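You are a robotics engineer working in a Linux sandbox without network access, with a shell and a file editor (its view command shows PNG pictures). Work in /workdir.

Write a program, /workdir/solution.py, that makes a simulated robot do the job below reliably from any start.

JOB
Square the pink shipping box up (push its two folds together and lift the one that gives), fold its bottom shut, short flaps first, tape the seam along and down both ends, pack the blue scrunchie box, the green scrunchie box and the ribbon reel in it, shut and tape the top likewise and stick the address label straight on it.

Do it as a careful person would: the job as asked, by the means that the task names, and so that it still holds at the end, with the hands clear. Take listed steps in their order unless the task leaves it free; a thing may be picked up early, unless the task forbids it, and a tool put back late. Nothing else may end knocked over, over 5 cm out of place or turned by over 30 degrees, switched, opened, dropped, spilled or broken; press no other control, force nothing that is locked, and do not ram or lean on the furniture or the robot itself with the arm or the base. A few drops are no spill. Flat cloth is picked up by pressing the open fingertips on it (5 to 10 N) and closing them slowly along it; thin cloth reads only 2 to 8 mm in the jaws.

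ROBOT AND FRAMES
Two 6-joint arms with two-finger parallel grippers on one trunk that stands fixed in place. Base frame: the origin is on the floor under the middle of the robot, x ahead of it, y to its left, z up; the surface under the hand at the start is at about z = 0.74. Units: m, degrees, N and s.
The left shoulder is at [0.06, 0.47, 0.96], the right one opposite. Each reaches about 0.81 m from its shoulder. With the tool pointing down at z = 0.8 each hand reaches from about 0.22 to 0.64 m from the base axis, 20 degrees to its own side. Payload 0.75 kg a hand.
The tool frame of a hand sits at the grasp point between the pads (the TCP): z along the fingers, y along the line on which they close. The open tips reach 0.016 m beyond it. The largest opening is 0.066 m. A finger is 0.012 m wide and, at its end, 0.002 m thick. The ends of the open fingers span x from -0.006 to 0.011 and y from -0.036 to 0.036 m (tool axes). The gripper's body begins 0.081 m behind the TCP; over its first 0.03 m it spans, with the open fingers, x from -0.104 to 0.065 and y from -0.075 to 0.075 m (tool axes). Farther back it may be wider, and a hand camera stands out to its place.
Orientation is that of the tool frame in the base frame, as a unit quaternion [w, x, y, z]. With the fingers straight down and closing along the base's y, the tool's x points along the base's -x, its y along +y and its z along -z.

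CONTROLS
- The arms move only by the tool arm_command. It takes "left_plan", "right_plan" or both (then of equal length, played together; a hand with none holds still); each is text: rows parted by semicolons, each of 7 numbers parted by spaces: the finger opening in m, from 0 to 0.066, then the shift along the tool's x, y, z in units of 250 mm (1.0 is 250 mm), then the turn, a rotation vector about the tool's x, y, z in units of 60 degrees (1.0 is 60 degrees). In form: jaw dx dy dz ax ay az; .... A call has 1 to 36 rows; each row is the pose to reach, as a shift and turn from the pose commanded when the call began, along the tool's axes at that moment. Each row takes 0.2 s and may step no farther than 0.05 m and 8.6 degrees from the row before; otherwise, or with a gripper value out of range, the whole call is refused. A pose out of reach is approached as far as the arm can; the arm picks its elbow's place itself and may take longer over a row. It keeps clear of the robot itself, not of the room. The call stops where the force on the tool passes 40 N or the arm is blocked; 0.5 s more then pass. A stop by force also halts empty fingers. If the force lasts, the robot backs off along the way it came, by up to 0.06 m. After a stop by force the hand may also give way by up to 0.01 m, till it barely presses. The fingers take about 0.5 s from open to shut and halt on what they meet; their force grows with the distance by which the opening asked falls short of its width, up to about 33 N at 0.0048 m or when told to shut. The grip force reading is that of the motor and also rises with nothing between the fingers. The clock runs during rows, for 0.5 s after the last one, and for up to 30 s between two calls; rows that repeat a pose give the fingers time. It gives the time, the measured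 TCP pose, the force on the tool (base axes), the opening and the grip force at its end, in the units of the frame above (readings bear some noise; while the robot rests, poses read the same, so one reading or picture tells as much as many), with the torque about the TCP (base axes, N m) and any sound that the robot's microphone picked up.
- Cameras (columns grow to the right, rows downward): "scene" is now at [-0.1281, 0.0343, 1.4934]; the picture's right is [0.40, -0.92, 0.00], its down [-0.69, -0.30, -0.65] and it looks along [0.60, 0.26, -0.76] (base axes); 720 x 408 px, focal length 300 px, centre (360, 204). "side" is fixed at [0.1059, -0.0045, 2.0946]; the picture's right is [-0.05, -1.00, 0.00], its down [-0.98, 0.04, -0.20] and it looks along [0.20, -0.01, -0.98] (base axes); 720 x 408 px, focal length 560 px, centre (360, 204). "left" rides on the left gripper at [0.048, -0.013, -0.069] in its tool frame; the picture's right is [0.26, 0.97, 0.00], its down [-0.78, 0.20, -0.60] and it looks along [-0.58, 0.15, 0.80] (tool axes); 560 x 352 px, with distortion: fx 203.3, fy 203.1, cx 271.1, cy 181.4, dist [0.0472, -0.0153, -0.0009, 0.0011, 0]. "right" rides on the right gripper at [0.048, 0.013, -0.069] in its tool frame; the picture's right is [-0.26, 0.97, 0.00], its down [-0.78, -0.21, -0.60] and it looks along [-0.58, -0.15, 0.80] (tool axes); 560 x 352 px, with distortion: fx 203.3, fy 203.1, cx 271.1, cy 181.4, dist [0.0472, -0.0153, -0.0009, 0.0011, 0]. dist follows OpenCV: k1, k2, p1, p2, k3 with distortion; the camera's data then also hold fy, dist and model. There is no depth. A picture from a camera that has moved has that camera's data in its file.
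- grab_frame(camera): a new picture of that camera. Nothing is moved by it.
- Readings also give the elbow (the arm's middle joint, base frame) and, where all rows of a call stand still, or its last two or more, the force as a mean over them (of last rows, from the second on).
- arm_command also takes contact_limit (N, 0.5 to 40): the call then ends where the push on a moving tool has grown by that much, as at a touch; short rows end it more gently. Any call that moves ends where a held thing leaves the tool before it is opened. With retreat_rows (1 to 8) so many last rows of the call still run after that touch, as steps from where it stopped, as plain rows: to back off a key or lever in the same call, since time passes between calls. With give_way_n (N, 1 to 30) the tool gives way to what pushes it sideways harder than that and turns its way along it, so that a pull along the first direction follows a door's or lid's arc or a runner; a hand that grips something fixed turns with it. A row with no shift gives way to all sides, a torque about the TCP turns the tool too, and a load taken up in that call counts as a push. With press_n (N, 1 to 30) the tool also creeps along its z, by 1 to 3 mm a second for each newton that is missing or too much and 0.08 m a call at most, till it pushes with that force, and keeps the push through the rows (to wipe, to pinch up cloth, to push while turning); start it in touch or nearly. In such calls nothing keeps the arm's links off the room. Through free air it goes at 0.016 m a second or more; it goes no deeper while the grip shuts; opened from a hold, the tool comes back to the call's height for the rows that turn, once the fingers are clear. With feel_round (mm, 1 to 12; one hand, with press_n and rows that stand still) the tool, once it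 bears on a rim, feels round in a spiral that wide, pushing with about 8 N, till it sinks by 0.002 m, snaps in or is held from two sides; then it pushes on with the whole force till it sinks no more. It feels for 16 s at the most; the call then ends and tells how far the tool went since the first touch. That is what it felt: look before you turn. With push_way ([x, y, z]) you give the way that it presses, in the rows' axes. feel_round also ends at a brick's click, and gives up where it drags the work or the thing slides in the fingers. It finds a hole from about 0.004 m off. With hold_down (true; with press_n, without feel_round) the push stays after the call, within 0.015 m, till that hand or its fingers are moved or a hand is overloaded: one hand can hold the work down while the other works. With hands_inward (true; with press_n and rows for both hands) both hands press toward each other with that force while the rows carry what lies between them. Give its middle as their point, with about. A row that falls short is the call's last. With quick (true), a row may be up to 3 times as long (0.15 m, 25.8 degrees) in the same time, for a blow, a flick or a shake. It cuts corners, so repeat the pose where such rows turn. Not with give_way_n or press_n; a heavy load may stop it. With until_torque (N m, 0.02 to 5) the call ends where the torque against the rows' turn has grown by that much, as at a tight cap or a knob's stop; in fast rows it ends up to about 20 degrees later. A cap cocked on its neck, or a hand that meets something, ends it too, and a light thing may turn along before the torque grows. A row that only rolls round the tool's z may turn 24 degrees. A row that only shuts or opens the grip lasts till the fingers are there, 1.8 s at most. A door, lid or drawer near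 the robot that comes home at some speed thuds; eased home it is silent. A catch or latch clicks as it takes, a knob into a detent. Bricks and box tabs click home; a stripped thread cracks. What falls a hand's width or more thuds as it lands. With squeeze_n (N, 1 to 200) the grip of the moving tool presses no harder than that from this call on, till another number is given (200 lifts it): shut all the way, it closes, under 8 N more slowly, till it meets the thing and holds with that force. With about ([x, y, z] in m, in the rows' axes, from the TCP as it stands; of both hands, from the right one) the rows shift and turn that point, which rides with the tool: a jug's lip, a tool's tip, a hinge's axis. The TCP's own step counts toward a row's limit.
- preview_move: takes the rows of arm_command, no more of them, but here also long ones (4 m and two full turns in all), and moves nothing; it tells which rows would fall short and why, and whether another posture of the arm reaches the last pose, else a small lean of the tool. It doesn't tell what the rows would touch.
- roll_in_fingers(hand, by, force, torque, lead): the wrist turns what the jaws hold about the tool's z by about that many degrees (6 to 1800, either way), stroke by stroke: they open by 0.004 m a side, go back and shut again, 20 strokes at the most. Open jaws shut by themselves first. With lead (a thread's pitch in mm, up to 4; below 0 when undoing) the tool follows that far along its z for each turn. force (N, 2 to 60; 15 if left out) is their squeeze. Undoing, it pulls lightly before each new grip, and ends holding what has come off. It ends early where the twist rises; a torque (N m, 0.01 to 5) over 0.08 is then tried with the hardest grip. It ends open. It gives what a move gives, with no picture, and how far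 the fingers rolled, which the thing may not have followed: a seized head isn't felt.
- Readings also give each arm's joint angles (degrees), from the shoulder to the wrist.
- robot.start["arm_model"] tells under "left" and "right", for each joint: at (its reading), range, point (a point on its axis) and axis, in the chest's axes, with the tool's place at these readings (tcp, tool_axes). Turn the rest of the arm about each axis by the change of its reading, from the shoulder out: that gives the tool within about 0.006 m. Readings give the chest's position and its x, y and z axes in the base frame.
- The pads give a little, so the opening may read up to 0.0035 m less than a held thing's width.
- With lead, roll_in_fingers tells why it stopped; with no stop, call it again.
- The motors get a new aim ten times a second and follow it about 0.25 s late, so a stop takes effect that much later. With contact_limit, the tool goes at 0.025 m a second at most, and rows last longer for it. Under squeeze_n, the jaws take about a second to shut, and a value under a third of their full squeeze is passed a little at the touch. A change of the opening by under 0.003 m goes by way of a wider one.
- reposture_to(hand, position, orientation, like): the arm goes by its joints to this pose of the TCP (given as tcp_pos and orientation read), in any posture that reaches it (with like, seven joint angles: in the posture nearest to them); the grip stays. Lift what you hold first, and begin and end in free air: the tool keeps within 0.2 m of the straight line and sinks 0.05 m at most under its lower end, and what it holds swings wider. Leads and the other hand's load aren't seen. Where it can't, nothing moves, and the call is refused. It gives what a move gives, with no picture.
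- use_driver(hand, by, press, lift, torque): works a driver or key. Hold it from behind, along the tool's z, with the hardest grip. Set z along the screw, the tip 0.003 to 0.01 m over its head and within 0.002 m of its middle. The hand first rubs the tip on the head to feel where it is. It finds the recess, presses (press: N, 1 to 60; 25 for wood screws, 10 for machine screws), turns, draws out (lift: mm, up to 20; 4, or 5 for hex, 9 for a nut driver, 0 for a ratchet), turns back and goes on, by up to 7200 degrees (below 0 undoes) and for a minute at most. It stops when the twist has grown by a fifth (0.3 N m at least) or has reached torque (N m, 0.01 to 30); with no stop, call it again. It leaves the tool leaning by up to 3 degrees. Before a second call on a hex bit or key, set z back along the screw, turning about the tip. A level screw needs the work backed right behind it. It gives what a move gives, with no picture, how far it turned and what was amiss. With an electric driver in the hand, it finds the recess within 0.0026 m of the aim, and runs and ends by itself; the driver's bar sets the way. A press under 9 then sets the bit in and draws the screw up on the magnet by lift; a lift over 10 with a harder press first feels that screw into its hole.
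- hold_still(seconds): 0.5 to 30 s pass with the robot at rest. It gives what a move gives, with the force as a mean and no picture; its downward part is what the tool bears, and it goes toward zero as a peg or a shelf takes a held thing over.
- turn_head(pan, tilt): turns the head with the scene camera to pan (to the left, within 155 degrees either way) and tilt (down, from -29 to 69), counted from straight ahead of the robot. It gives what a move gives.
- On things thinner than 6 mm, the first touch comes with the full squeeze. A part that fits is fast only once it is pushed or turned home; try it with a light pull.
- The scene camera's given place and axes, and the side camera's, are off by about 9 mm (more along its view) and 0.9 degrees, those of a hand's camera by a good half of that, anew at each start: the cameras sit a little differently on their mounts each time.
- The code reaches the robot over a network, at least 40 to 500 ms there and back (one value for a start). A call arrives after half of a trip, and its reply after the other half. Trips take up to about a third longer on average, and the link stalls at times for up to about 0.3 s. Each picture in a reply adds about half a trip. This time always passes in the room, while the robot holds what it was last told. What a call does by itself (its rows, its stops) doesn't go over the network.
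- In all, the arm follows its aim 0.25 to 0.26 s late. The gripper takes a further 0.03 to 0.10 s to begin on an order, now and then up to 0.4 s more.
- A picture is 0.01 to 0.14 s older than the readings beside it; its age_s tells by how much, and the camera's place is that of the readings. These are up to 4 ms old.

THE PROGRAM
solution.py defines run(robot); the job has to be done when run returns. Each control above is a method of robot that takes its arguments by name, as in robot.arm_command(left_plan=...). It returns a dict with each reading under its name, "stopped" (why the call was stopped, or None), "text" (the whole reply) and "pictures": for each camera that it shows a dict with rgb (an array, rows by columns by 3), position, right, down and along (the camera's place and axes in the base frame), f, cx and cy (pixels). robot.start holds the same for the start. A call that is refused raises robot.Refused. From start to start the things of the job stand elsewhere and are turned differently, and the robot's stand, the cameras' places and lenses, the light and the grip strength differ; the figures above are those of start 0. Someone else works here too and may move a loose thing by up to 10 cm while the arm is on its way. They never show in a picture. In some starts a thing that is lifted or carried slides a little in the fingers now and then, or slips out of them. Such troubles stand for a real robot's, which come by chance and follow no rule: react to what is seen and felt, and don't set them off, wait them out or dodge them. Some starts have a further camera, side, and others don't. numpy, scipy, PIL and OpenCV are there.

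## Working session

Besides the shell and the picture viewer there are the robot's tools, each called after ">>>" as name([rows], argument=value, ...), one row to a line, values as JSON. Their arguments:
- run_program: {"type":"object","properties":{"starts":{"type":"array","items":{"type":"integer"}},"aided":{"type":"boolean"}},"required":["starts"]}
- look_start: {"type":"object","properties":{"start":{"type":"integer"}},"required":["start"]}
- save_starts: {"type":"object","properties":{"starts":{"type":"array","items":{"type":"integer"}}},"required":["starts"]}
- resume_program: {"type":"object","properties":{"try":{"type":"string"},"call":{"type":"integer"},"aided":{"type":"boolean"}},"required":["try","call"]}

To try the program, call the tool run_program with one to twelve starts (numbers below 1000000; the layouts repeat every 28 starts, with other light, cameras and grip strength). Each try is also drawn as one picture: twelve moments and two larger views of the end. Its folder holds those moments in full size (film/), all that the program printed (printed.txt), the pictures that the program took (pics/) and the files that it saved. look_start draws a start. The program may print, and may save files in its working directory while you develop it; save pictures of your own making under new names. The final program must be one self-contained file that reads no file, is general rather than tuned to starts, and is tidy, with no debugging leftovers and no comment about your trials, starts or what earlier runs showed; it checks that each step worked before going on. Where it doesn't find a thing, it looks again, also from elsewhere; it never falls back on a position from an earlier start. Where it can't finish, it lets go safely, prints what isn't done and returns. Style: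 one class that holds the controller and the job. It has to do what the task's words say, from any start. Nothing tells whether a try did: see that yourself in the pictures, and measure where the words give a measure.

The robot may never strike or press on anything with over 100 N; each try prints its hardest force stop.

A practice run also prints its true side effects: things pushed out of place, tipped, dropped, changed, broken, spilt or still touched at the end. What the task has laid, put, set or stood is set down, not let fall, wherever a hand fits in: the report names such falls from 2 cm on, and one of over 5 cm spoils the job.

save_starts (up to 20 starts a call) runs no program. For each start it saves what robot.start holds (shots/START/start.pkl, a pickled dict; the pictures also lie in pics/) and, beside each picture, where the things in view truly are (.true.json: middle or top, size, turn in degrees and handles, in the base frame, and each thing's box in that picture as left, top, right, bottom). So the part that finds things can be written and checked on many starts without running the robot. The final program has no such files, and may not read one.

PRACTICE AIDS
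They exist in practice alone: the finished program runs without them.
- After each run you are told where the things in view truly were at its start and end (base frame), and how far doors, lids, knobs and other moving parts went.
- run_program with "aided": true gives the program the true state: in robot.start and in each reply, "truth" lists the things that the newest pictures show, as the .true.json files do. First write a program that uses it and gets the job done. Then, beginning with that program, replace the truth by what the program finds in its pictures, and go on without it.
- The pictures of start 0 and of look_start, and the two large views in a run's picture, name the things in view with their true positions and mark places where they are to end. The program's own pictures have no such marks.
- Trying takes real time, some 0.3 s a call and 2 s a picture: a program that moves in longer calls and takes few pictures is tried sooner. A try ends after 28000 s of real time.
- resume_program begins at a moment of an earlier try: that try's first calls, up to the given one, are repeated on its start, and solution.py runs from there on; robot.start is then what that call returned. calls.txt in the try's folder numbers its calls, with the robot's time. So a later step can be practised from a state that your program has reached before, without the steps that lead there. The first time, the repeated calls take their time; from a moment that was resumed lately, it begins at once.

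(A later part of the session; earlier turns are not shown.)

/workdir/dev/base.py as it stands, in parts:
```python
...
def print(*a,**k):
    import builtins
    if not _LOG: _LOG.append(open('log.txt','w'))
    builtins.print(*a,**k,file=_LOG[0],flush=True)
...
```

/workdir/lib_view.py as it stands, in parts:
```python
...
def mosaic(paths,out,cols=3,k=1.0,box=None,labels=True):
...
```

```bash
cd /workdir; ls; ls dev runs; cat dev/p0_head.py
```

```text
dev
last.sh
lib_view.py
mk.sh
pics
runs
shots
solution.py
start0
tmp
dev:
base.py
calfit.py
calfit2.py
calfit3.py
dbg.py
e1.py
e2.py
e3.py
p0_head.py
p2_ctl.py

runs:
003_start0
004_start0
004_start9
005_start0
006_start0
007_start10
007_start3
008_start3
009_start3
"""Squares, tapes, packs and labels the pink shipping box."""
import re

import cv2
import numpy as np
from scipy.ndimage import map_coordinates
from scipy.optimize import least_squares
from scipy.spatial.transform import Rotation

HANDS = ("left", "right")
TABLE = 0.74
UP = np.array([0.0, 0.0, 1.0])
OPEN = 0.066

# Arms: six joints (waist, shoulder, elbow, forearm roll, wrist pitch, wrist roll), in degrees.
SHOULDER = {"left": np.array([0.06, 0.47, 0.96]), "right": np.array([0.06, -0.47, 0.96])}
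MIRROR = {"left": -1, "right": 1}
JOINT_LOW = np.array([-175.0, -104, 2, -175, -105, -175])
JOINT_HIGH = np.array([175.0, 70, 178, 175, 126, 175])
FLANGE = np.array([[0.0, 0, 1], [0, 1, 0], [-1, 0, 0]])
SAG = np.array([0, 0.2, 0.08, 0.55, 0.5, 0])  # degrees per N m
DRAG = np.array([0.2, 0.62, 0.55, 0.28, 0.34, 0.27])  # degrees by which a moving joint trails
DRAG_PER_LOAD = np.array([0, 0.08, 0, 0, 0, 0])


def vec(*parts):
    return np.array(parts, float)


def unit(v):
    v = np.asarray(v, float)
    return v / np.linalg.norm(v, axis=-1, keepdims=True)


def sin(deg):
    return np.sin(np.radians(deg))


def cos(deg):
    return np.cos(np.radians(deg))


def wrap(deg, period=360):
    return (deg + period / 2) % period - period / 2


def heading(deg):
    return vec(cos(deg), sin(deg), 0)


def bearing(v):
    return float(np.degrees(np.arctan2(v[1], v[0])))


def rx(deg):
    return np.array([[1, 0, 0], [0, cos(deg), -sin(deg)], [0, sin(deg), cos(deg)]])


def ry(deg):
    return np.array([[cos(deg), 0, sin(deg)], [0, 1, 0], [-sin(deg), 0, cos(deg)]])


def rz(deg):
    return np.array([[cos(deg), -sin(deg), 0], [sin(deg), cos(deg), 0], [0, 0, 1]])


def turned(rotvec):
    """Rotation matrix of a rotation vector in degrees."""
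    return cv2.Rodrigues(np.radians(np.asarray(rotvec, float)))[0]


def turn_of(matrix):
    """Rotation vector, in degrees, of a rotation matrix."""
    return Rotation.from_matrix(matrix).as_rotvec(degrees=True)


def tool(z, x=None, y=None):
    """Tool axes with the fingers along z and the x or the y axis as near as may be to the one given."""
    z = unit(z)
    if x is None:
        x = np.cross(y, z)
    x = unit(x - z * (z @ x))
    return np.column_stack([x, np.cross(z, x), z])


def blend(a, b, t):
    """The pose a fraction t of the way from pose a to pose b."""
    return a[0] + t * (b[0] - a[0]), a[1] @ turned(t * turn_of(a[1].T @ b[1]))


def links(hand, q):
    """Tool position and axes, elbow, wrist and joint axes of an arm."""
    side = MIRROR[hand]
    waist = rz(side * q[0])
    elbow = SHOULDER[hand] + waist @ ry(q[1]) @ vec(0.06, 0, 0.3)
    forearm = waist @ ry(q[1] + q[2] - 90)
    wrist = elbow + 0.3 * forearm[:, 0]
    pitched = forearm @ rx(side * q[3]) @ ry(q[4])
    axes = [side * UP, waist[:, 1], waist[:, 1], side * forearm[:, 0], pitched[:, 1], side * pitched[:, 0]]
    return wrist + 0.2 * pitched[:, 0], pitched @ rx(side * q[5]) @ FLANGE, elbow, wrist, np.array(axes)


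def forward(hand, q):
    return links(hand, q)[:2]


def inverse(hand, p, R, like=None):
    """Joint angles for a tool pose (the solution nearest to like), or None beyond the arm's reach."""
    side, upper, fore = MIRROR[hand], np.hypot(0.06, 0.3), 0.3
    w = p - 0.2 * R[:, 2] - SHOULDER[hand]
    d = np.linalg.norm(w)
    if not 0.05 < d < upper + fore - 2e-4:
        return None
    rise = np.degrees(np.arcsin(w[2] / d))
    q2 = 78.69 - rise - np.degrees(np.arccos((upper**2 + d * d - fore**2) / (2 * upper * d)))
    pitch = np.degrees(np.arccos((fore**2 + d * d - upper**2) / (2 * fore * d))) - rise
    m = (rz(bearing(w)) @ ry(pitch)).T @ R @ FLANGE.T
    q4, q6 = side * bearing((-m[2, 0], m[1, 0])), side * bearing((m[0, 2], m[0, 1]))
    q = vec(side * bearing(w), q2, pitch - q2 + 90, q4, np.degrees(np.arccos(np.clip(m[0, 0], -1, 1))), q6)
    if like is None:
        return q
    flipped = vec(*q[:3], wrap(q4 + 180), -q[4], wrap(q6 + 180))
    return min(q, flipped, key=lambda option: np.abs(option - like).sum())


def joint_loads(hand, q, carried=None):
    """Torque of gravity on each joint; carried is a held thing's mass and its middle in the tool frame."""
    p, R, elbow, wrist, axes = links(hand, q)
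    shoulder = SHOULDER[hand]
    masses = [(0.79, shoulder + 0.65 * (elbow - shoulder), 1), (0.73, elbow + 0.63 * (wrist - elbow), 2),
              (0.8, wrist + R @ vec(-0.005, 0, 0.08), 5)]
    if carried:
        masses.append((carried[0], p + R @ carried[1], 5))
    pivots = np.array([shoulder, shoulder, elbow, wrist, wrist, wrist])
    loads = np.zeros(6)
    for mass, middle, last in masses:
        arm = middle - pivots
        loads[:last + 1] += (9.81 * mass * (arm[:, 0] * axes[:, 1] - arm[:, 1] * axes[:, 0]))[:last + 1]
    return loads


class Failed(Exception):
    """A step did not work and cannot be mended."""
```

```bash
cd /workdir; cat dev/p2_ctl.py dev/dbg.py dev/e3.py; cat lib_view.py; cat mk.sh last.sh
```

```text
class Packer:
    def __init__(self, robot):
        self.robot = robot
        self.last = robot.start
        self.offset = {h: np.zeros(6) for h in HANDS}  # true joint angles less the readings
        self.trim = {h: np.zeros((2, 6)) for h in HANDS}  # learnt lag of each joint, going down and up
        self.way = {h: np.zeros(6) for h in HANDS}  # which way each joint last went, -1 to 1
        self.carried = {h: None for h in HANDS}
        self.jaw = {h: OPEN for h in HANDS}
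        self.joints = {h: self.read_joints(h) for h in HANDS}  # true angles aimed at
        self.sent = {h: self.read_pose(h) for h in HANDS}  # the pose that the robot was told
        self.setup()

    # ------------------------------------------------------------------ arm control

    def read_joints(self, hand):
        return np.delete(np.array(self.last[hand + "_joint angles"], float), 2)

    def read_pose(self, hand):
        w, x, y, z = self.last[hand + "_orientation"]
        return vec(*self.last[hand + "_tcp_pos"]), Rotation.from_quat([x, y, z, w]).as_matrix()

    def here(self, hand):
        """Where the tool truly is."""
        q = self.read_joints(hand)
        p, R = forward(hand, q + self.offset[hand])
        return p + self.read_pose(hand)[0] - forward(hand, q)[0], R

    def aim(self, hand):
        return forward(hand, self.joints[hand])

    def short(self, hand):
        """How far the tool lies off its aim: what it touches pushes it this way."""
        return self.here(hand)[0] - self.aim(hand)[0]

    def width(self, hand):
        return self.last[hand + "_gripper_width"]

    def command_for(self, hand, q, way):
        """The pose to ask for so that the soft joints come to the true angles q."""
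        loads = joint_loads(hand, q, self.carried[hand])
        down, up = self.trim[hand]
        lag = SAG * loads - way * (DRAG + DRAG_PER_LOAD * np.abs(loads)) + (up + down + way * (up - down)) / 2
        asked = q - self.offset[hand] - lag
        asked[2] = max(asked[2], 14.0)
        return forward(hand, asked)

    def reach(self, hand, p, R, like=None):
        q = inverse(hand, p, R, like)
        if q is None or np.any(q - self.offset[hand] < JOINT_LOW) or np.any(q - self.offset[hand] > JOINT_HIGH):
            raise Failed(f"the {hand} hand cannot reach {np.round(p, 3)}")
        return q

    def play(self, tracks, **options):
        """Runs tracks (hand: list of true joint angles and opening) together. False if the robot stopped."""
        count = max(len(track) for track in tracks.values())
        state = {h: (self.sent[h], self.joints[h], self.way[h], self.jaw[h]) for h in tracks}
        rows = []
        for k in range(count):
            goal, parts = {}, 1
            for hand, track in tracks.items():
                q, jaw = track[min(k, len(track) - 1)]
                pose, before, way, _ = state[hand]
                way = np.clip(way + 6 * (q - before) / DRAG, -1, 1)
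                goal[hand] = (self.command_for(hand, q, way), q, way, jaw)
                parts = max(parts, np.linalg.norm(goal[hand][0][0] - pose[0]) / 0.048,
                            np.linalg.norm(turn_of(pose[1].T @ goal[hand][0][1])) / 8.4)
            parts = int(np.ceil(parts))
            for i in range(1, parts + 1):
                rows.append({h: (blend(state[h][0], goal[h][0], i / parts), *goal[h][1:]) for h in tracks})
            state = goal
        calls = int(np.ceil(len(rows) / 36))
        for k in range(calls):
            if not self.send(rows[k * len(rows) // calls:(k + 1) * len(rows) // calls], options):
                return False
        return True

    def send(self, rows, options):
        plans, begun = {}, dict(self.sent)
        for hand in rows[0]:
            p0, R0 = self.sent[hand]
            numbers = [(jaw, *(R0.T @ (p - p0) / 0.25), *(turn_of(R0.T @ R) / 60))
                       for (p, R), _, _, jaw in (row[hand] for row in rows)]
            plans[hand + "_plan"] = "; ".join(" ".join(f"{x:.5f}" for x in row) for row in numbers)
        self.last = self.robot.arm_command(**plans, **options)
        for hand in rows[0]:
            self.sent[hand], self.joints[hand], self.way[hand], self.jaw[hand] = rows[-1][hand]
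        self.trace(rows[0])
        if not self.last["stopped"]:
            return True
        for hand in rows[0]:
            self.sent[hand] = self.read_pose(hand)
            self.joints[hand] = self.read_joints(hand) + self.offset[hand]
            self.way[hand] = np.zeros(6)
        return False

    def lines(self, ways, speed, turn):
        """Tracks for straight lines through (position, axes, opening); None or left out means unchanged."""
        now = {h: (*self.aim(h), self.jaw[h]) for h in ways}
        q = {h: self.joints[h] for h in ways}
        tracks = {h: [] for h in ways}
        for k in range(max(len(way) for way in ways.values())):
            goal, steps = {}, 1
            for hand, way in ways.items():
                given = (*(way[k] if k < len(way) else ()), None, None, None)
                goal[hand] = tuple(old if new is None else new for old, new in zip(now[hand], given))
                steps = max(steps, np.linalg.norm(goal[hand][0] - now[hand][0]) / (0.2 * speed),
                            np.linalg.norm(turn_of(now[hand][1].T @ goal[hand][1])) / (0.2 * turn))
            steps = int(np.ceil(steps - 1e-6))
            for hand in ways:
                for i in range(1, steps + 1):
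                    q[hand] = self.reach(hand, *blend(now[hand], goal[hand], i / steps), q[hand])
                    tracks[hand].append((q[hand], goal[hand][2]))
            now = goal
        return tracks

    def go(self, left=None, right=None, speed=0.15, turn=36, **options):
        ways = {h: w if isinstance(w, list) else [w] for h, w in zip(HANDS, (left, right)) if w}
        return self.play(self.lines(ways, speed, turn), **options)

    def move(self, hand, p=None, R=None, jaw=None, **options):
        return self.go(**{hand: (p, R, jaw)}, **options)

    def shift(self, hand, by, **options):
        return self.move(hand, self.aim(hand)[0] + by, **options)

    def grip(self, hand, jaw, **options):
        return self.play({hand: [(self.joints[hand], jaw)] * 2}, **options)

    def learn(self, *hands):
        """After a move through free air: takes what each joint still lags into its trim."""
        for hand in hands:
            error = np.clip(self.read_joints(hand) + self.offset[hand] - self.joints[hand], -0.6, 0.6)
            self.trim[hand][0] += 0.6 * error * (self.way[hand] < -0.9)
            self.trim[hand][1] += 0.6 * error * (self.way[hand] > 0.9)

    def jump(self, hand, p, R):
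        """Goes to a pose by the joints, which also makes the commanded pose known."""
        q = self.reach(hand, p, R)
        way = np.sign(q - self.joints[hand])
        pose = self.command_for(hand, q, way)
        x, y, z, w = Rotation.from_matrix(pose[1]).as_quat()
        self.last = self.robot.reposture_to(hand=hand, position=pose[0].tolist(),
                                            orientation=[float(v) for v in (w, x, y, z)],
                                            like=np.insert(q - self.offset[hand], 2, 0).tolist())
        self.sent[hand], self.joints[hand], self.way[hand] = pose, q, way
        self.trace([hand])


import pickle, time, os, builtins
_LOG=[]
def log(*a):
    if not _LOG: _LOG.append(open('log.txt','w'))
    builtins.print(*a,file=_LOG[0],flush=True)
def f3(v): return '['+' '.join('%.3f'%x for x in v)+']'
def f1(v): return '['+' '.join('%.1f'%x for x in v)+']'
def f0(v): return '['+' '.join('%.0f'%x for x in v)+']'
DOWN=np.diag([-1.,1,-1])
class Counted:
    def __init__(s,r,n=0): s._r=r; s.n=n; s.start=r.start; s.Refused=r.Refused; s.truth=r.start.get('truth')
    def __getattr__(s,k):
        f=getattr(s._r,k)
        def g(**kw):
            s.n+=1; o=f(**kw)
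            if 'truth' in o and o.get('pictures'): s.truth=o['truth']
            return o
        return g
class Dev(Packer):
    def setup(s):
        if hasattr(Packer,'setup'): Packer.setup(s)
    def trace(s,hs):
        r=s.last
        for h in hs:
            p,R=s.aim(h); p2,R2=s.here(h)
            log('#%d t%.0f'%(s.robot.n,r['t']),h[0],f3(p),'e',f1((p2-p)*1e3),f1(turn_of(R2@R.T)),'F',f0(r[h+'_wrist_force']),'w%.1f'%(1e3*r[h+'_gripper_width']),'q',f0(s.read_joints(h)))
        extra=[l for l in r['text'].split('\n') if not l.startswith(('t:','left_','right_','chest','head','left joints','right joints','truth','stops so far'))]
        if extra: log('   >>',' | '.join(extra)[:300])
    def snap(s,*cams):
        for c in cams: r=s.robot.grab_frame(camera=c)
        return r['pictures'][c]
    def T(s,name):
        l=[t for t in s.robot.truth or [] if t['name']==name]; return l[0] if l else None
    def info(s,tag='',cam='side'):
        if cam: s.snap(cam)
        o=[]
        for t in s.robot.truth or []:
            n=t['name']
            if n=='pink shipping box': o.append('BOX %s yaw %s tilt %s'%(f3(t['centre']),t['yaw'],t['tilt']))
            elif n.startswith('pink') and 'now' in t: o.append('%s=%g'%(n.split()[3][0].upper()+n.split()[4][0],t['now']+0.0)) if abs(t['now'])>0.15 and n[-9:] not in('back wall','ight wall') else None
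            elif 'tape' in n: o.append('%s %s yaw %s tilt %s'%(n,t.get('centre'),t.get('yaw'),t.get('tilt')))
        log('   ',tag,' '.join(sorted(o,key=lambda x:(len(x)<12,x[1],x))))
    def save(s,name):
        log('== checkpoint',name,'call',s.robot.n)
        pickle.dump((s.robot.n,{k:v for k,v in s.__dict__.items() if k not in('robot','last')}),open('ck_%s.pkl'%name,'wb'))
def begin(robot,ck=None):
    s=Dev(Counted(robot))
    if ck:
        n,d=pickle.load(open('/workdir/runs/%s/ck_%s.pkl'%ck,'rb')); s.robot.n=n; s.__dict__.update(d)
    return s
def run(robot):
    s=begin(robot,('008_start3','a'))
    e=heading(-85); n=np.cross(UP,e)
    lean=lambda d,a: tool(d*sin(a)-UP*cos(a),x=-d)
    tip=vec(-0.002,0,0.016)
    L=s.aim('left')[0]+s.aim('left')[1]@tip+0.002*e; R=s.aim('right')[0]+s.aim('right')[1]@tip-0.002*e
    L[2]=TABLE+0.002; R[2]=TABLE+0.002   # touch level, as read
    def pose(al,ar,zl,zr,push,**k):
        RL,RR=lean(e,al),lean(-e,ar)
        return s.go(left=(L+zl*UP+push*e-RL@tip,RL),right=(R+zr*UP-push*e-RR@tip,RR),**{'speed':0.04,**k})
    pose(12,12,0.007,0.007,0.015); s.info('push')
    pose(12,12,0.007,0.025,0.02); s.info('liftR')
    pose(12,12,0.007,0.007,0.02); pose(12,12,0.025,0.007,0.02); s.info('liftL')
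    pose(12,12,0.025,0.025,0.025); s.info('both')
    pose(12,12,0.005,0.005,0.01); pose(12,12,0.005,0.005,-0.006)
    for al,ar,zl,zr in((25,35,0.005,0.009),(25,35,0.006,0.011),(25,35,0.0045,0.007)):
        pose(al,ar,zl,zr,-0.006); pose(al,ar,zl,zr,0.003); s.snap('left','right'); pose(al,ar,zl+0.002,zr+0.002,0.012); s.info('groove')
        pose(al,ar,zl+0.004,zr+0.004,0.022); s.info('groove')
        w=s.T('pink shipping box left wall')
        if w and w['now']>3: break
        pose(al,ar,zl,zr,-0.006)
    s.snap('scene')
import numpy as np, cv2, pickle, json, glob, os
def up(path,out,box=None,k=3):
    im=cv2.imread(path)
    if box: im=im[box[1]:box[3],box[0]:box[2]]
    cv2.imwrite(out,cv2.resize(im,None,fx=k,fy=k,interpolation=cv2.INTER_CUBIC))
def mosaic(paths,out,cols=3,k=1.0,box=None,labels=True):
    ims=[]
    for p in paths:
        im=cv2.imread(p)
        if box: im=im[box[1]:box[3],box[0]:box[2]]
        im=cv2.resize(im,None,fx=k,fy=k,interpolation=cv2.INTER_CUBIC if k>1 else cv2.INTER_AREA)
        if labels:
            t='/'.join(p.split('/')[-3:]).replace('/pics','').replace('.png','')
            cv2.putText(im,t,(3,13),0,0.45,(0,0,0),3);cv2.putText(im,t,(3,13),0,0.45,(0,255,255),1)
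        ims.append(im)
    h=max(i.shape[0] for i in ims);w=max(i.shape[1] for i in ims)
    rows=(len(ims)+cols-1)//cols
    M=np.zeros((rows*h,cols*w,3),np.uint8)
    for n,i in enumerate(ims): M[n//cols*h:n//cols*h+i.shape[0],n%cols*w:n%cols*w+i.shape[1]]=i
    cv2.imwrite(out,M)
def cam(path):
    c=json.load(open(path.replace('.png','.json')))
    for k in('position','right','down','along'): c[k]=np.array(c[k],float)
    c['bgr']=cv2.imread(path); c['rgb']=c['bgr'][...,::-1].copy()
    return c
def project(c,P):
    P=np.asarray(P,float); d=P-c['position']
    z=d@c['along']; x=d@c['right']/z; y=d@c['down']/z
    if 'dist' in c:
        k1,k2,p1,p2,k3=c['dist']; r2=np.minimum(x*x+y*y,3.5); f=1+k1*r2+k2*r2*r2
        x,y=x*f+2*p1*x*y+p2*(r2+2*x*x), y*f+p1*(r2+2*y*y)+2*p2*x*y
    return np.stack([c['cx']+c['f']*x,c['cy']+c.get('fy',c['f'])*y],-1)
def ray(c,uv):
    uv=np.asarray(uv,float)
    x=(uv[...,0]-c['cx'])/c['f']; y=(uv[...,1]-c['cy'])/c.get('fy',c['f'])
    if 'dist' in c:
        k1,k2,p1,p2,k3=c['dist']; x0,y0=x,y
        for _ in range(10):
            r2=x*x+y*y; f=1+k1*r2+k2*r2*r2
            x,y=(x0-2*p1*x*y-p2*(r2+2*x*x))/f,(y0-p1*(r2+2*y*y)-2*p2*x*y)/f
    d=x[...,None]*c['right']+y[...,None]*c['down']+c['along']
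    return d/np.linalg.norm(d,axis=-1,keepdims=True)
def onz(c,uv,z):
    d=ray(c,uv); return c['position']+d*((z-c['position'][2])/d[...,2])[...,None]
def tri(obs):
    A=np.zeros((3,3));b=np.zeros(3)
    for c,uv in obs:
        d=ray(c,uv);M=np.eye(3)-np.outer(d,d);A+=M;b+=M@c['position']
    p=np.linalg.solve(A,b)
    return p,[float(np.linalg.norm(np.cross(p-c['position'],ray(c,uv)))) for c,uv in obs]
def topview(c,z,xr,yr,res=0.001,grid=0.05):
    xs=np.arange(xr[1],xr[0],-res); ys=np.arange(yr[1],yr[0],-res)
    X,Y=np.meshgrid(xs,ys,indexing='ij'); P=np.stack([X,Y,np.full_like(X,z)],-1)
    uv=project(c,P).astype(np.float32); uv[((P-c['position'])@c['along'])<0.01]=-10
    im=cv2.remap(c['bgr'],uv[...,0],uv[...,1],cv2.INTER_CUBIC)
    if grid:
        o=im.copy()
        for x in np.arange(np.ceil(xr[0]/grid)*grid,xr[1],grid):
            r=int(round((xr[1]-x)/res)); cv2.line(o,(0,r),(o.shape[1],r),(255,255,0),1); cv2.putText(im,'%.2f'%x,(0,r-2),0,0.4,(255,0,0),1)
        for y in np.arange(np.ceil(yr[0]/grid)*grid,yr[1],grid):
            r=int(round((yr[1]-y)/res)); cv2.line(o,(r,0),(r,o.shape[0]),(255,255,0),1); cv2.putText(im,'%.2f'%y,(r+2,12),0,0.4,(255,0,0),1)
        im=cv2.addWeighted(im,0.7,o,0.3,0)
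    return im
#!/bin/bash
cd /workdir/dev; cat "$@" > ../solution.py; python3 -c "import ast;ast.parse(open('/workdir/solution.py').read())"
#!/bin/bash
ls -d /workdir/runs/* | sort -V | tail -${1:-1}
```

```bash
cd /workdir; ls runs/009_start3 runs/009_start3/pics runs/009_start3/film; cat runs/009_start3/log.txt | cut -c1-200; cat shots/3/pics/*side*.true.json | python3 -c "
import json,sys
d=json.load(sys.stdin)
for t in (d if isinstance(d,list) else d.get('things',d)): print(t)
"
```

```text
runs/009_start3:
calls.txt
film
film.png
log.txt
pics
printed.txt
solution.py

runs/009_start3/film:
00_0s.png
01_6s.png
02_11s.png
03_17s.png
04_22s.png
05_28s.png
06_34s.png
07_40s.png
08_45s.png
09_50s.png
10_50s.png
11_51s.png

runs/009_start3/pics:
014_right.json
014_right.png
016_side.json
016_side.png
019_side.json
019_side.png
022_side.json
022_side.png
025_side.json
025_side.png
031_left.json
031_left.png
032_right.json
032_right.png
034_side.json
034_side.png
036_side.json
036_side.png
041_left.json
041_left.png
042_right.json
042_right.png
044_side.json
044_side.png
047_side.json
047_side.png
051_left.json
051_left.png
052_right.json
052_right.png
055_side.json
055_side.png
057_side.json
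057_side.png
060_scene.json
060_scene.png
#12 t15 l [0.394 0.120 0.764] e [4.7 14.9 -3.3] [1.6 0.6 -0.2] F [-13 23 8] w50.1 q [43 38 94 10 41 -52]
#12 t15 r [0.423 -0.221 0.764] e [4.6 -15.4 -2.9] [-1.2 -0.0 0.3] F [-9 -19 5] w50.2 q [29 34 104 13 39 -78]
    push BOX [0.406 0.024 0.742] yaw -85.0 tilt 0 Lw=2
#14 t17 l [0.394 0.115 0.764] e [6.9 18.7 -3.1] [2.0 0.6 -0.3] F [-13 28 9] w50.1 q [43 39 93 9 42 -52]
#14 t17 r [0.423 -0.216 0.782] e [6.9 -20.7 -3.6] [-1.7 0.2 0.1] F [-0 -19 -6] w50.2 q [29 32 103 12 42 -76]
    liftR BOX [0.408 0.023 0.747] yaw -86.0 tilt 3 Ft=0.2 Lw=2
#16 t19 l [0.394 0.115 0.764] e [7.5 18.5 -3.0] [2.0 0.5 -0.1] F [-11 27 9] w50.1 q [43 39 93 9 42 -51]
#16 t19 r [0.423 -0.216 0.764] e [8.3 -21.5 -2.9] [-1.8 -0.3 0.2] F [5 -18 6] w50.2 q [29 34 103 12 39 -77]
#17 t20 l [0.394 0.115 0.782] e [7.4 19.8 -10.3] [2.4 0.6 -0.2] F [7 12 -7] w50.1 q [43 38 93 8 43 -51]
#17 t20 r [0.423 -0.216 0.764] e [7.4 -20.2 -4.0] [-1.6 -0.2 0.3] F [3 -19 4] w50.1 q [29 34 103 12 39 -78]
    liftL BOX [0.409 0.025 0.749] yaw -86.0 tilt 2 Ft=0.2 Rt=0.2 Lw=2
#19 t22 l [0.394 0.110 0.782] e [7.4 24.6 -10.5] [2.8 0.6 -0.4] F [-10 29 2] w50.1 q [43 38 93 8 44 -51]
#19 t22 r [0.423 -0.211 0.782] e [6.7 -25.0 -6.3] [-2.0 0.3 -0.1] F [1 -22 -7] w50.1 q [30 32 102 11 42 -76]
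    both BOX [0.408 0.024 0.753] yaw -86.0 tilt 1 Ft=0.2 Rt=0.2 Lw=2
#21 t24 l [0.393 0.125 0.762] e [5.4 9.8 -1.4] [1.2 0.4 -0.2] F [2 9 15] w50.1 q [42 38 95 10 40 -53]
#21 t24 r [0.424 -0.226 0.762] e [3.9 -10.7 -0.5] [-0.9 -0.2 0.2] F [4 -7 8] w50.1 q [29 34 104 14 38 -79]
#22 t25 l [0.392 0.141 0.762] e [2.3 -1.5 2.2] [-0.0 -0.1 -0.3] F [9 -8 -5] w50.1 q [42 36 98 12 38 -55]
#22 t25 r [0.425 -0.242 0.762] e [0.9 1.2 1.5] [-0.0 -0.2 0.4] F [10 6 -5] w50.1 q [28 33 105 15 38 -81]
#23 t27 l [0.391 0.144 0.761] e [2.0 -0.8 2.0] [0.2 -0.0 -0.4] F [8 -6 -6] w50.1 q [38 35 106 40 29 -84]
#23 t27 r [0.426 -0.248 0.763] e [-0.3 0.7 0.3] [-0.4 -0.2 0.7] F [2 2 2] w50.1 q [18 35 110 53 41 -123]
#24 t28 l [0.392 0.135 0.761] e [1.5 4.6 0.2] [0.3 -0.2 -0.1] F [-8 10 5] w50.1 q [38 35 106 39 28 -83]
#24 t28 r [0.425 -0.239 0.763] e [1.4 -2.6 -0.7] [0.1 0.2 0.0] F [-8 -7 4] w50.1 q [18 35 110 54 41 -122]
#27 t30 l [0.393 0.126 0.763] e [4.8 11.9 -1.6] [0.8 -0.3 -0.3] F [-9 20 9] w50.1 q [38 36 104 37 29 -81]
#27 t30 r [0.424 -0.230 0.765] e [5.0 -12.2 -2.8] [-0.7 -0.2 -0.2] F [-5 -16 0] w50.1 q [18 35 109 53 41 -121]
    groove BOX [0.408 0.025 0.742] yaw -86.0 tilt 0 Ft=0.5 Lt=-0.2 Rt=0.2 Lw=2.1
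#29 t32 l [0.394 0.116 0.765] e [8.0 20.4 -3.9] [1.5 -0.1 -0.4] F [-14 32 14] w50.1 q [38 36 103 35 30 -79]
#29 t32 r [0.423 -0.220 0.767] e [9.8 -23.0 -5.1] [-1.2 -1.0 -0.5] F [-3 -25 -1] w50.1 q [19 35 109 52 40 -121]
    groove BOX [0.411 0.023 0.742] yaw -86.0 tilt 0 Ft=0.5 Lt=-0.2 Rt=0.2 Lw=2.1
#31 t34 l [0.391 0.144 0.761] e [1.7 -1.3 3.6] [-0.0 -0.1 -0.4] F [8 -6 -6] w50.1 q [38 34 106 40 29 -84]
#31 t34 r [0.426 -0.248 0.763] e [-0.4 1.4 0.1] [0.1 0.0 0.4] F [9 3 -7] w50.1 q [18 35 110 53 42 -123]
#32 t35 l [0.391 0.144 0.762] e [1.0 -0.5 3.3] [-0.1 -0.2 -0.4] F [9 -6 -5] w50.1 q [38 34 106 40 29 -84]
#32 t35 r [0.426 -0.248 0.765] e [-1.0 1.1 0.7] [0.1 -0.1 0.6] F [8 3 -8] w50.1 q [18 35 111 53 42 -123]
#33 t36 l [0.392 0.135 0.762] e [2.3 3.5 1.7] [0.2 -0.1 0.3] F [-9 10 7] w49.9 q [38 35 105 39 29 -82]
#33 t36 r [0.425 -0.239 0.765] e [1.1 -1.8 0.7] [-0.1 -0.1 -0.3] F [-9 -7 6] w50.1 q [19 35 110 54 41 -122]
#36 t38 l [0.393 0.126 0.764] e [4.9 11.2 -0.2] [0.7 -0.0 -0.0] F [-12 20 10] w50.1 q [38 35 104 37 30 -80]
#36 t38 r [0.424 -0.230 0.767] e [5.0 -11.4 -0.8] [-0.5 0.0 -1.1] F [-2 -14 4] w50.4 q [19 35 110 53 41 -120]
    groove BOX [0.407 0.025 0.742] yaw -85.0 tilt 0 Ft=0.5 Lt=-0.2 Rt=0.4 Lw=2
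#38 t40 l [0.394 0.116 0.766] e [7.7 18.7 -1.4] [1.1 0.0 0.2] F [-14 28 14] w50.2 q [38 36 103 35 30 -78]
#38 t40 r [0.423 -0.220 0.769] e [8.2 -20.8 -2.4] [-1.1 -0.6 -0.7] F [-4 -22 0] w50.2 q [19 35 109 52 40 -120]
    groove BOX [0.410 0.025 0.742] yaw -85.0 tilt 0 Ft=0.5 Lt=-0.2 Rt=0.4 Lw=2
#40 t42 l [0.391 0.144 0.762] e [0.6 -1.9 2.5] [-0.3 -0.3 0.0] F [8 -6 -5] w50.1 q [38 34 107 40 28 -84]
#40 t42 r [0.426 -0.248 0.765] e [-0.7 -0.1 1.1] [-0.0 -0.3 0.8] F [8 4 -8] w50.1 q [18 34 111 53 42 -123]
#41 t43 l [0.391 0.144 0.760] e [-0.4 0.0 0.6] [-0.0 -0.0 -0.1] F [-5 1 4] w50.1 q [38 35 107 40 28 -84]
#41 t43 r [0.426 -0.248 0.761] e [-1.2 -0.8 -0.2] [-0.2 0.1 0.3] F [-11 -5 9] w49.7 q [18 35 111 53 41 -123]
#42 t44 l [0.392 0.135 0.760] e [3.2 4.6 0.8] [0.3 -0.1 0.2] F [-7 11 7] w50.1 q [38 35 105 39 29 -82]
#42 t44 r [0.425 -0.239 0.761] e [1.8 -2.5 -0.4] [-0.0 -0.0 -0.1] F [-9 -8 5] w49.9 q [18 36 110 54 41 -123]
#45 t46 l [0.393 0.126 0.762] e [6.3 12.1 -1.4] [0.9 -0.1 -0.1] F [-12 22 11] w50.3 q [38 36 104 36 29 -80]
#45 t46 r [0.424 -0.230 0.763] e [6.2 -12.0 -2.1] [-0.6 -0.2 -0.5] F [-4 -15 1] w50.1 q [18 36 109 53 41 -121]
    groove BOX [0.410 0.025 0.742] yaw -85.0 tilt 0 Ft=0.5 Lt=-0.2 Rt=0.4 Lw=2
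#47 t48 l [0.394 0.116 0.764] e [8.6 21.2 -3.5] [1.6 0.0 -0.5] F [-15 33 14] w50.1 q [38 36 102 34 30 -78]
#47 t48 r [0.423 -0.220 0.765] e [9.8 -22.3 -4.0] [-1.2 -0.5 -1.2] F [-1 -24 1] w50.1 q [19 36 109 53 40 -120]
    groove BOX [0.412 0.024 0.742] yaw -86.0 tilt 0 Ft=0.5 Lt=-0.2 Rt=0.4 Lw=2
#49 t50 l [0.391 0.144 0.760] e [2.1 -1.8 2.4] [-0.4 -0.1 -0.3] F [8 -7 -6] w50.1 q [38 35 106 41 29 -85]
#49 t50 r [0.426 -0.248 0.761] e [-2.1 2.0 0.7] [-0.0 -0.1 0.7] F [8 4 -7] w50.1 q [18 35 111 54 41 -124]
{'name': 'pink shipping box', 'centre': [0.402, 0.024, 0.742], 'size': [0.21, 0.096, 0.004], 'yaw': -85.0, 'tilt': 0, 'foot_top_z': [0.74, 0.743]}
{'name': 'scrunchie box', 'centre': [0.341, 0.204, 0.757], 'size': [0.105, 0.052, 0.034], 'yaw': -80.0, 'tilt': 0, 'foot_top_z': [0.74, 0.774], 'box': [302, 287, 350, 338]}
{'name': 'pink shipping box inside', 'top': [0.36, 0.02, 0.818], 'size': [0.198, 0.138], 'yaw': -85.0}
{'name': 'scrunchie box', 'centre': [0.426, 0.267, 0.757], 'size': [0.105, 0.052, 0.034], 'yaw': -85.0, 'tilt': 0, 'foot_top_z': [0.74, 0.774], 'box': [276, 283, 308, 311]}
{'name': 'ribbon reel', 'centre': [0.524, 0.184, 0.753], 'size': [0.054, 0.054, 0.027], 'yaw': -153.0, 'tilt': 0, 'foot_top_z': [0.74, 0.767], 'box': [275, 236, 299, 259]}
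{'name': 'address label', 'centre': [0.596, 0.204, 0.816], 'size': [0.076, 0.06, 0.0], 'yaw': -77.0, 'tilt': 0, 'foot_top_z': [0.815, 0.816], 'box': [238, 203, 279, 242]}
{'name': 'pink shipping box left bottom flap', 'centre': [0.317, 0.047, 0.748], 'handles': [[0.289, 0.021, 0.749]], 'moves': 'turns', 'axis': [0.08, -1.0, 0.03], 'pivot': [0.355, 0.05, 0.748], 'now': 0.0, 'shut_open': [90.0, 0.0], 'box': [353, 247, 419, 312]}
{'name': 'pink shipping box front bottom flap', 'centre': [0.316, 0.017, 0.742], 'handles': [[0.283, 0.048, 0.742]], 'moves': 'turns', 'axis': [-0.08, 1.0, 0.0], 'pivot': [0.354, 0.02, 0.742], 'now': 0.0, 'shut_open': [90.0, 0.0], 'box': [354, 247, 437, 314]}
{'name': 'pink shipping box back bottom flap', 'centre': [0.328, -0.133, 0.751], 'handles': [[0.301, -0.169, 0.751]], 'moves': 'turns', 'axis': [0.08, -1.0, 0.0], 'pivot': [0.366, -0.13, 0.751], 'now': 0.0, 'shut_open': [90.0, 0.0], 'box': [399, 208, 480, 269]}
{'name': 'pink shipping box left wall', 'centre': [0.399, 0.054, 0.748], 'moves': 'turns', 'axis': [-1.0, -0.08, 0.0], 'pivot': [0.405, -0.021, 0.749], 'now': 2.0, 'shut_open': [90.0, 0.0], 'box': [326, 221, 397, 290]}
{'name': 'pink shipping box back wall', 'centre': [0.414, -0.126, 0.751], 'moves': 'turns', 'axis': [-1.0, -0.08, 0.0], 'pivot': [0.423, -0.23, 0.749], 'now': 178.0, 'shut_open': [90.0, 0.0], 'box': [370, 165, 432, 248]}
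{'name': 'pink shipping box left top flap', 'centre': [0.481, 0.06, 0.748], 'handles': [[0.511, 0.063, 0.748]], 'moves': 'turns', 'axis': [-0.08, 1.0, -0.03], 'pivot': [0.443, 0.057, 0.748], 'now': 0.0, 'shut_open': [90.0, 0.0], 'box': [306, 201, 371, 261]}
{'name': 'pink shipping box front top flap', 'centre': [0.488, 0.031, 0.742], 'handles': [[0.517, 0.033, 0.742]], 'moves': 'turns', 'axis': [0.08, -1.0, 0.0], 'pivot': [0.45, 0.028, 0.742], 'now': 0.0, 'shut_open': [90.0, 0.0], 'box': [305, 199, 371, 245]}
{'name': 'pink shipping box back top flap', 'centre': [0.5, -0.119, 0.751], 'handles': [[0.53, -0.116, 0.751]], 'moves': 'turns', 'axis': [-0.08, 1.0, 0.0], 'pivot': [0.462, -0.122, 0.751], 'now': 0.0, 'shut_open': [90.0, 0.0], 'box': [350, 147, 429, 219]}
{'name': 'label feeder', 'centre': [0.647, 0.216, 0.777], 'size': [0.12, 0.118, 0.075], 'yaw': -77.0, 'tilt': 0, 'foot_top_z': [0.74, 0.815], 'box': [206, 178, 278, 249]}
{'name': 'yellow rag', 'centre': [0.543, 0.608, 0.863], 'corners': [[0.628, 0.538, 0.866], [0.611, 0.694, 0.863], [0.454, 0.68, 0.863], [0.472, 0.523, 0.863]], 'top_z': 0.866, 'own_corners': [[0.454, 0.68, 0.863], [0.472, 0.523, 0.863], [0.628, 0.538, 0.866], [0.611, 0.694, 0.863]], 'lies_open': 1.0, 'box': [55, 298, 162, 408]}
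```

View /workdir/start0/pics/000_scene.png

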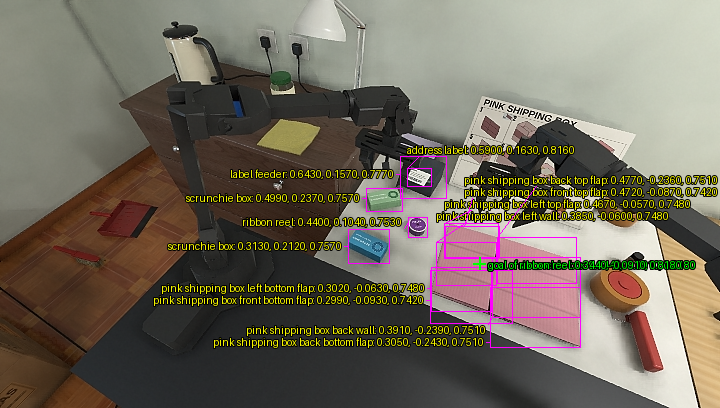

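```bash
cd /workdir; python3 -c "
from lib_view import *
P='runs/009_start3/pics/'
mosaic([P+'031_left.png',P+'032_right.png',P+'041_left.png',P+'042_right.png'],'tmp/a.png',2,1.5)
"
```

```text
(no output)
```

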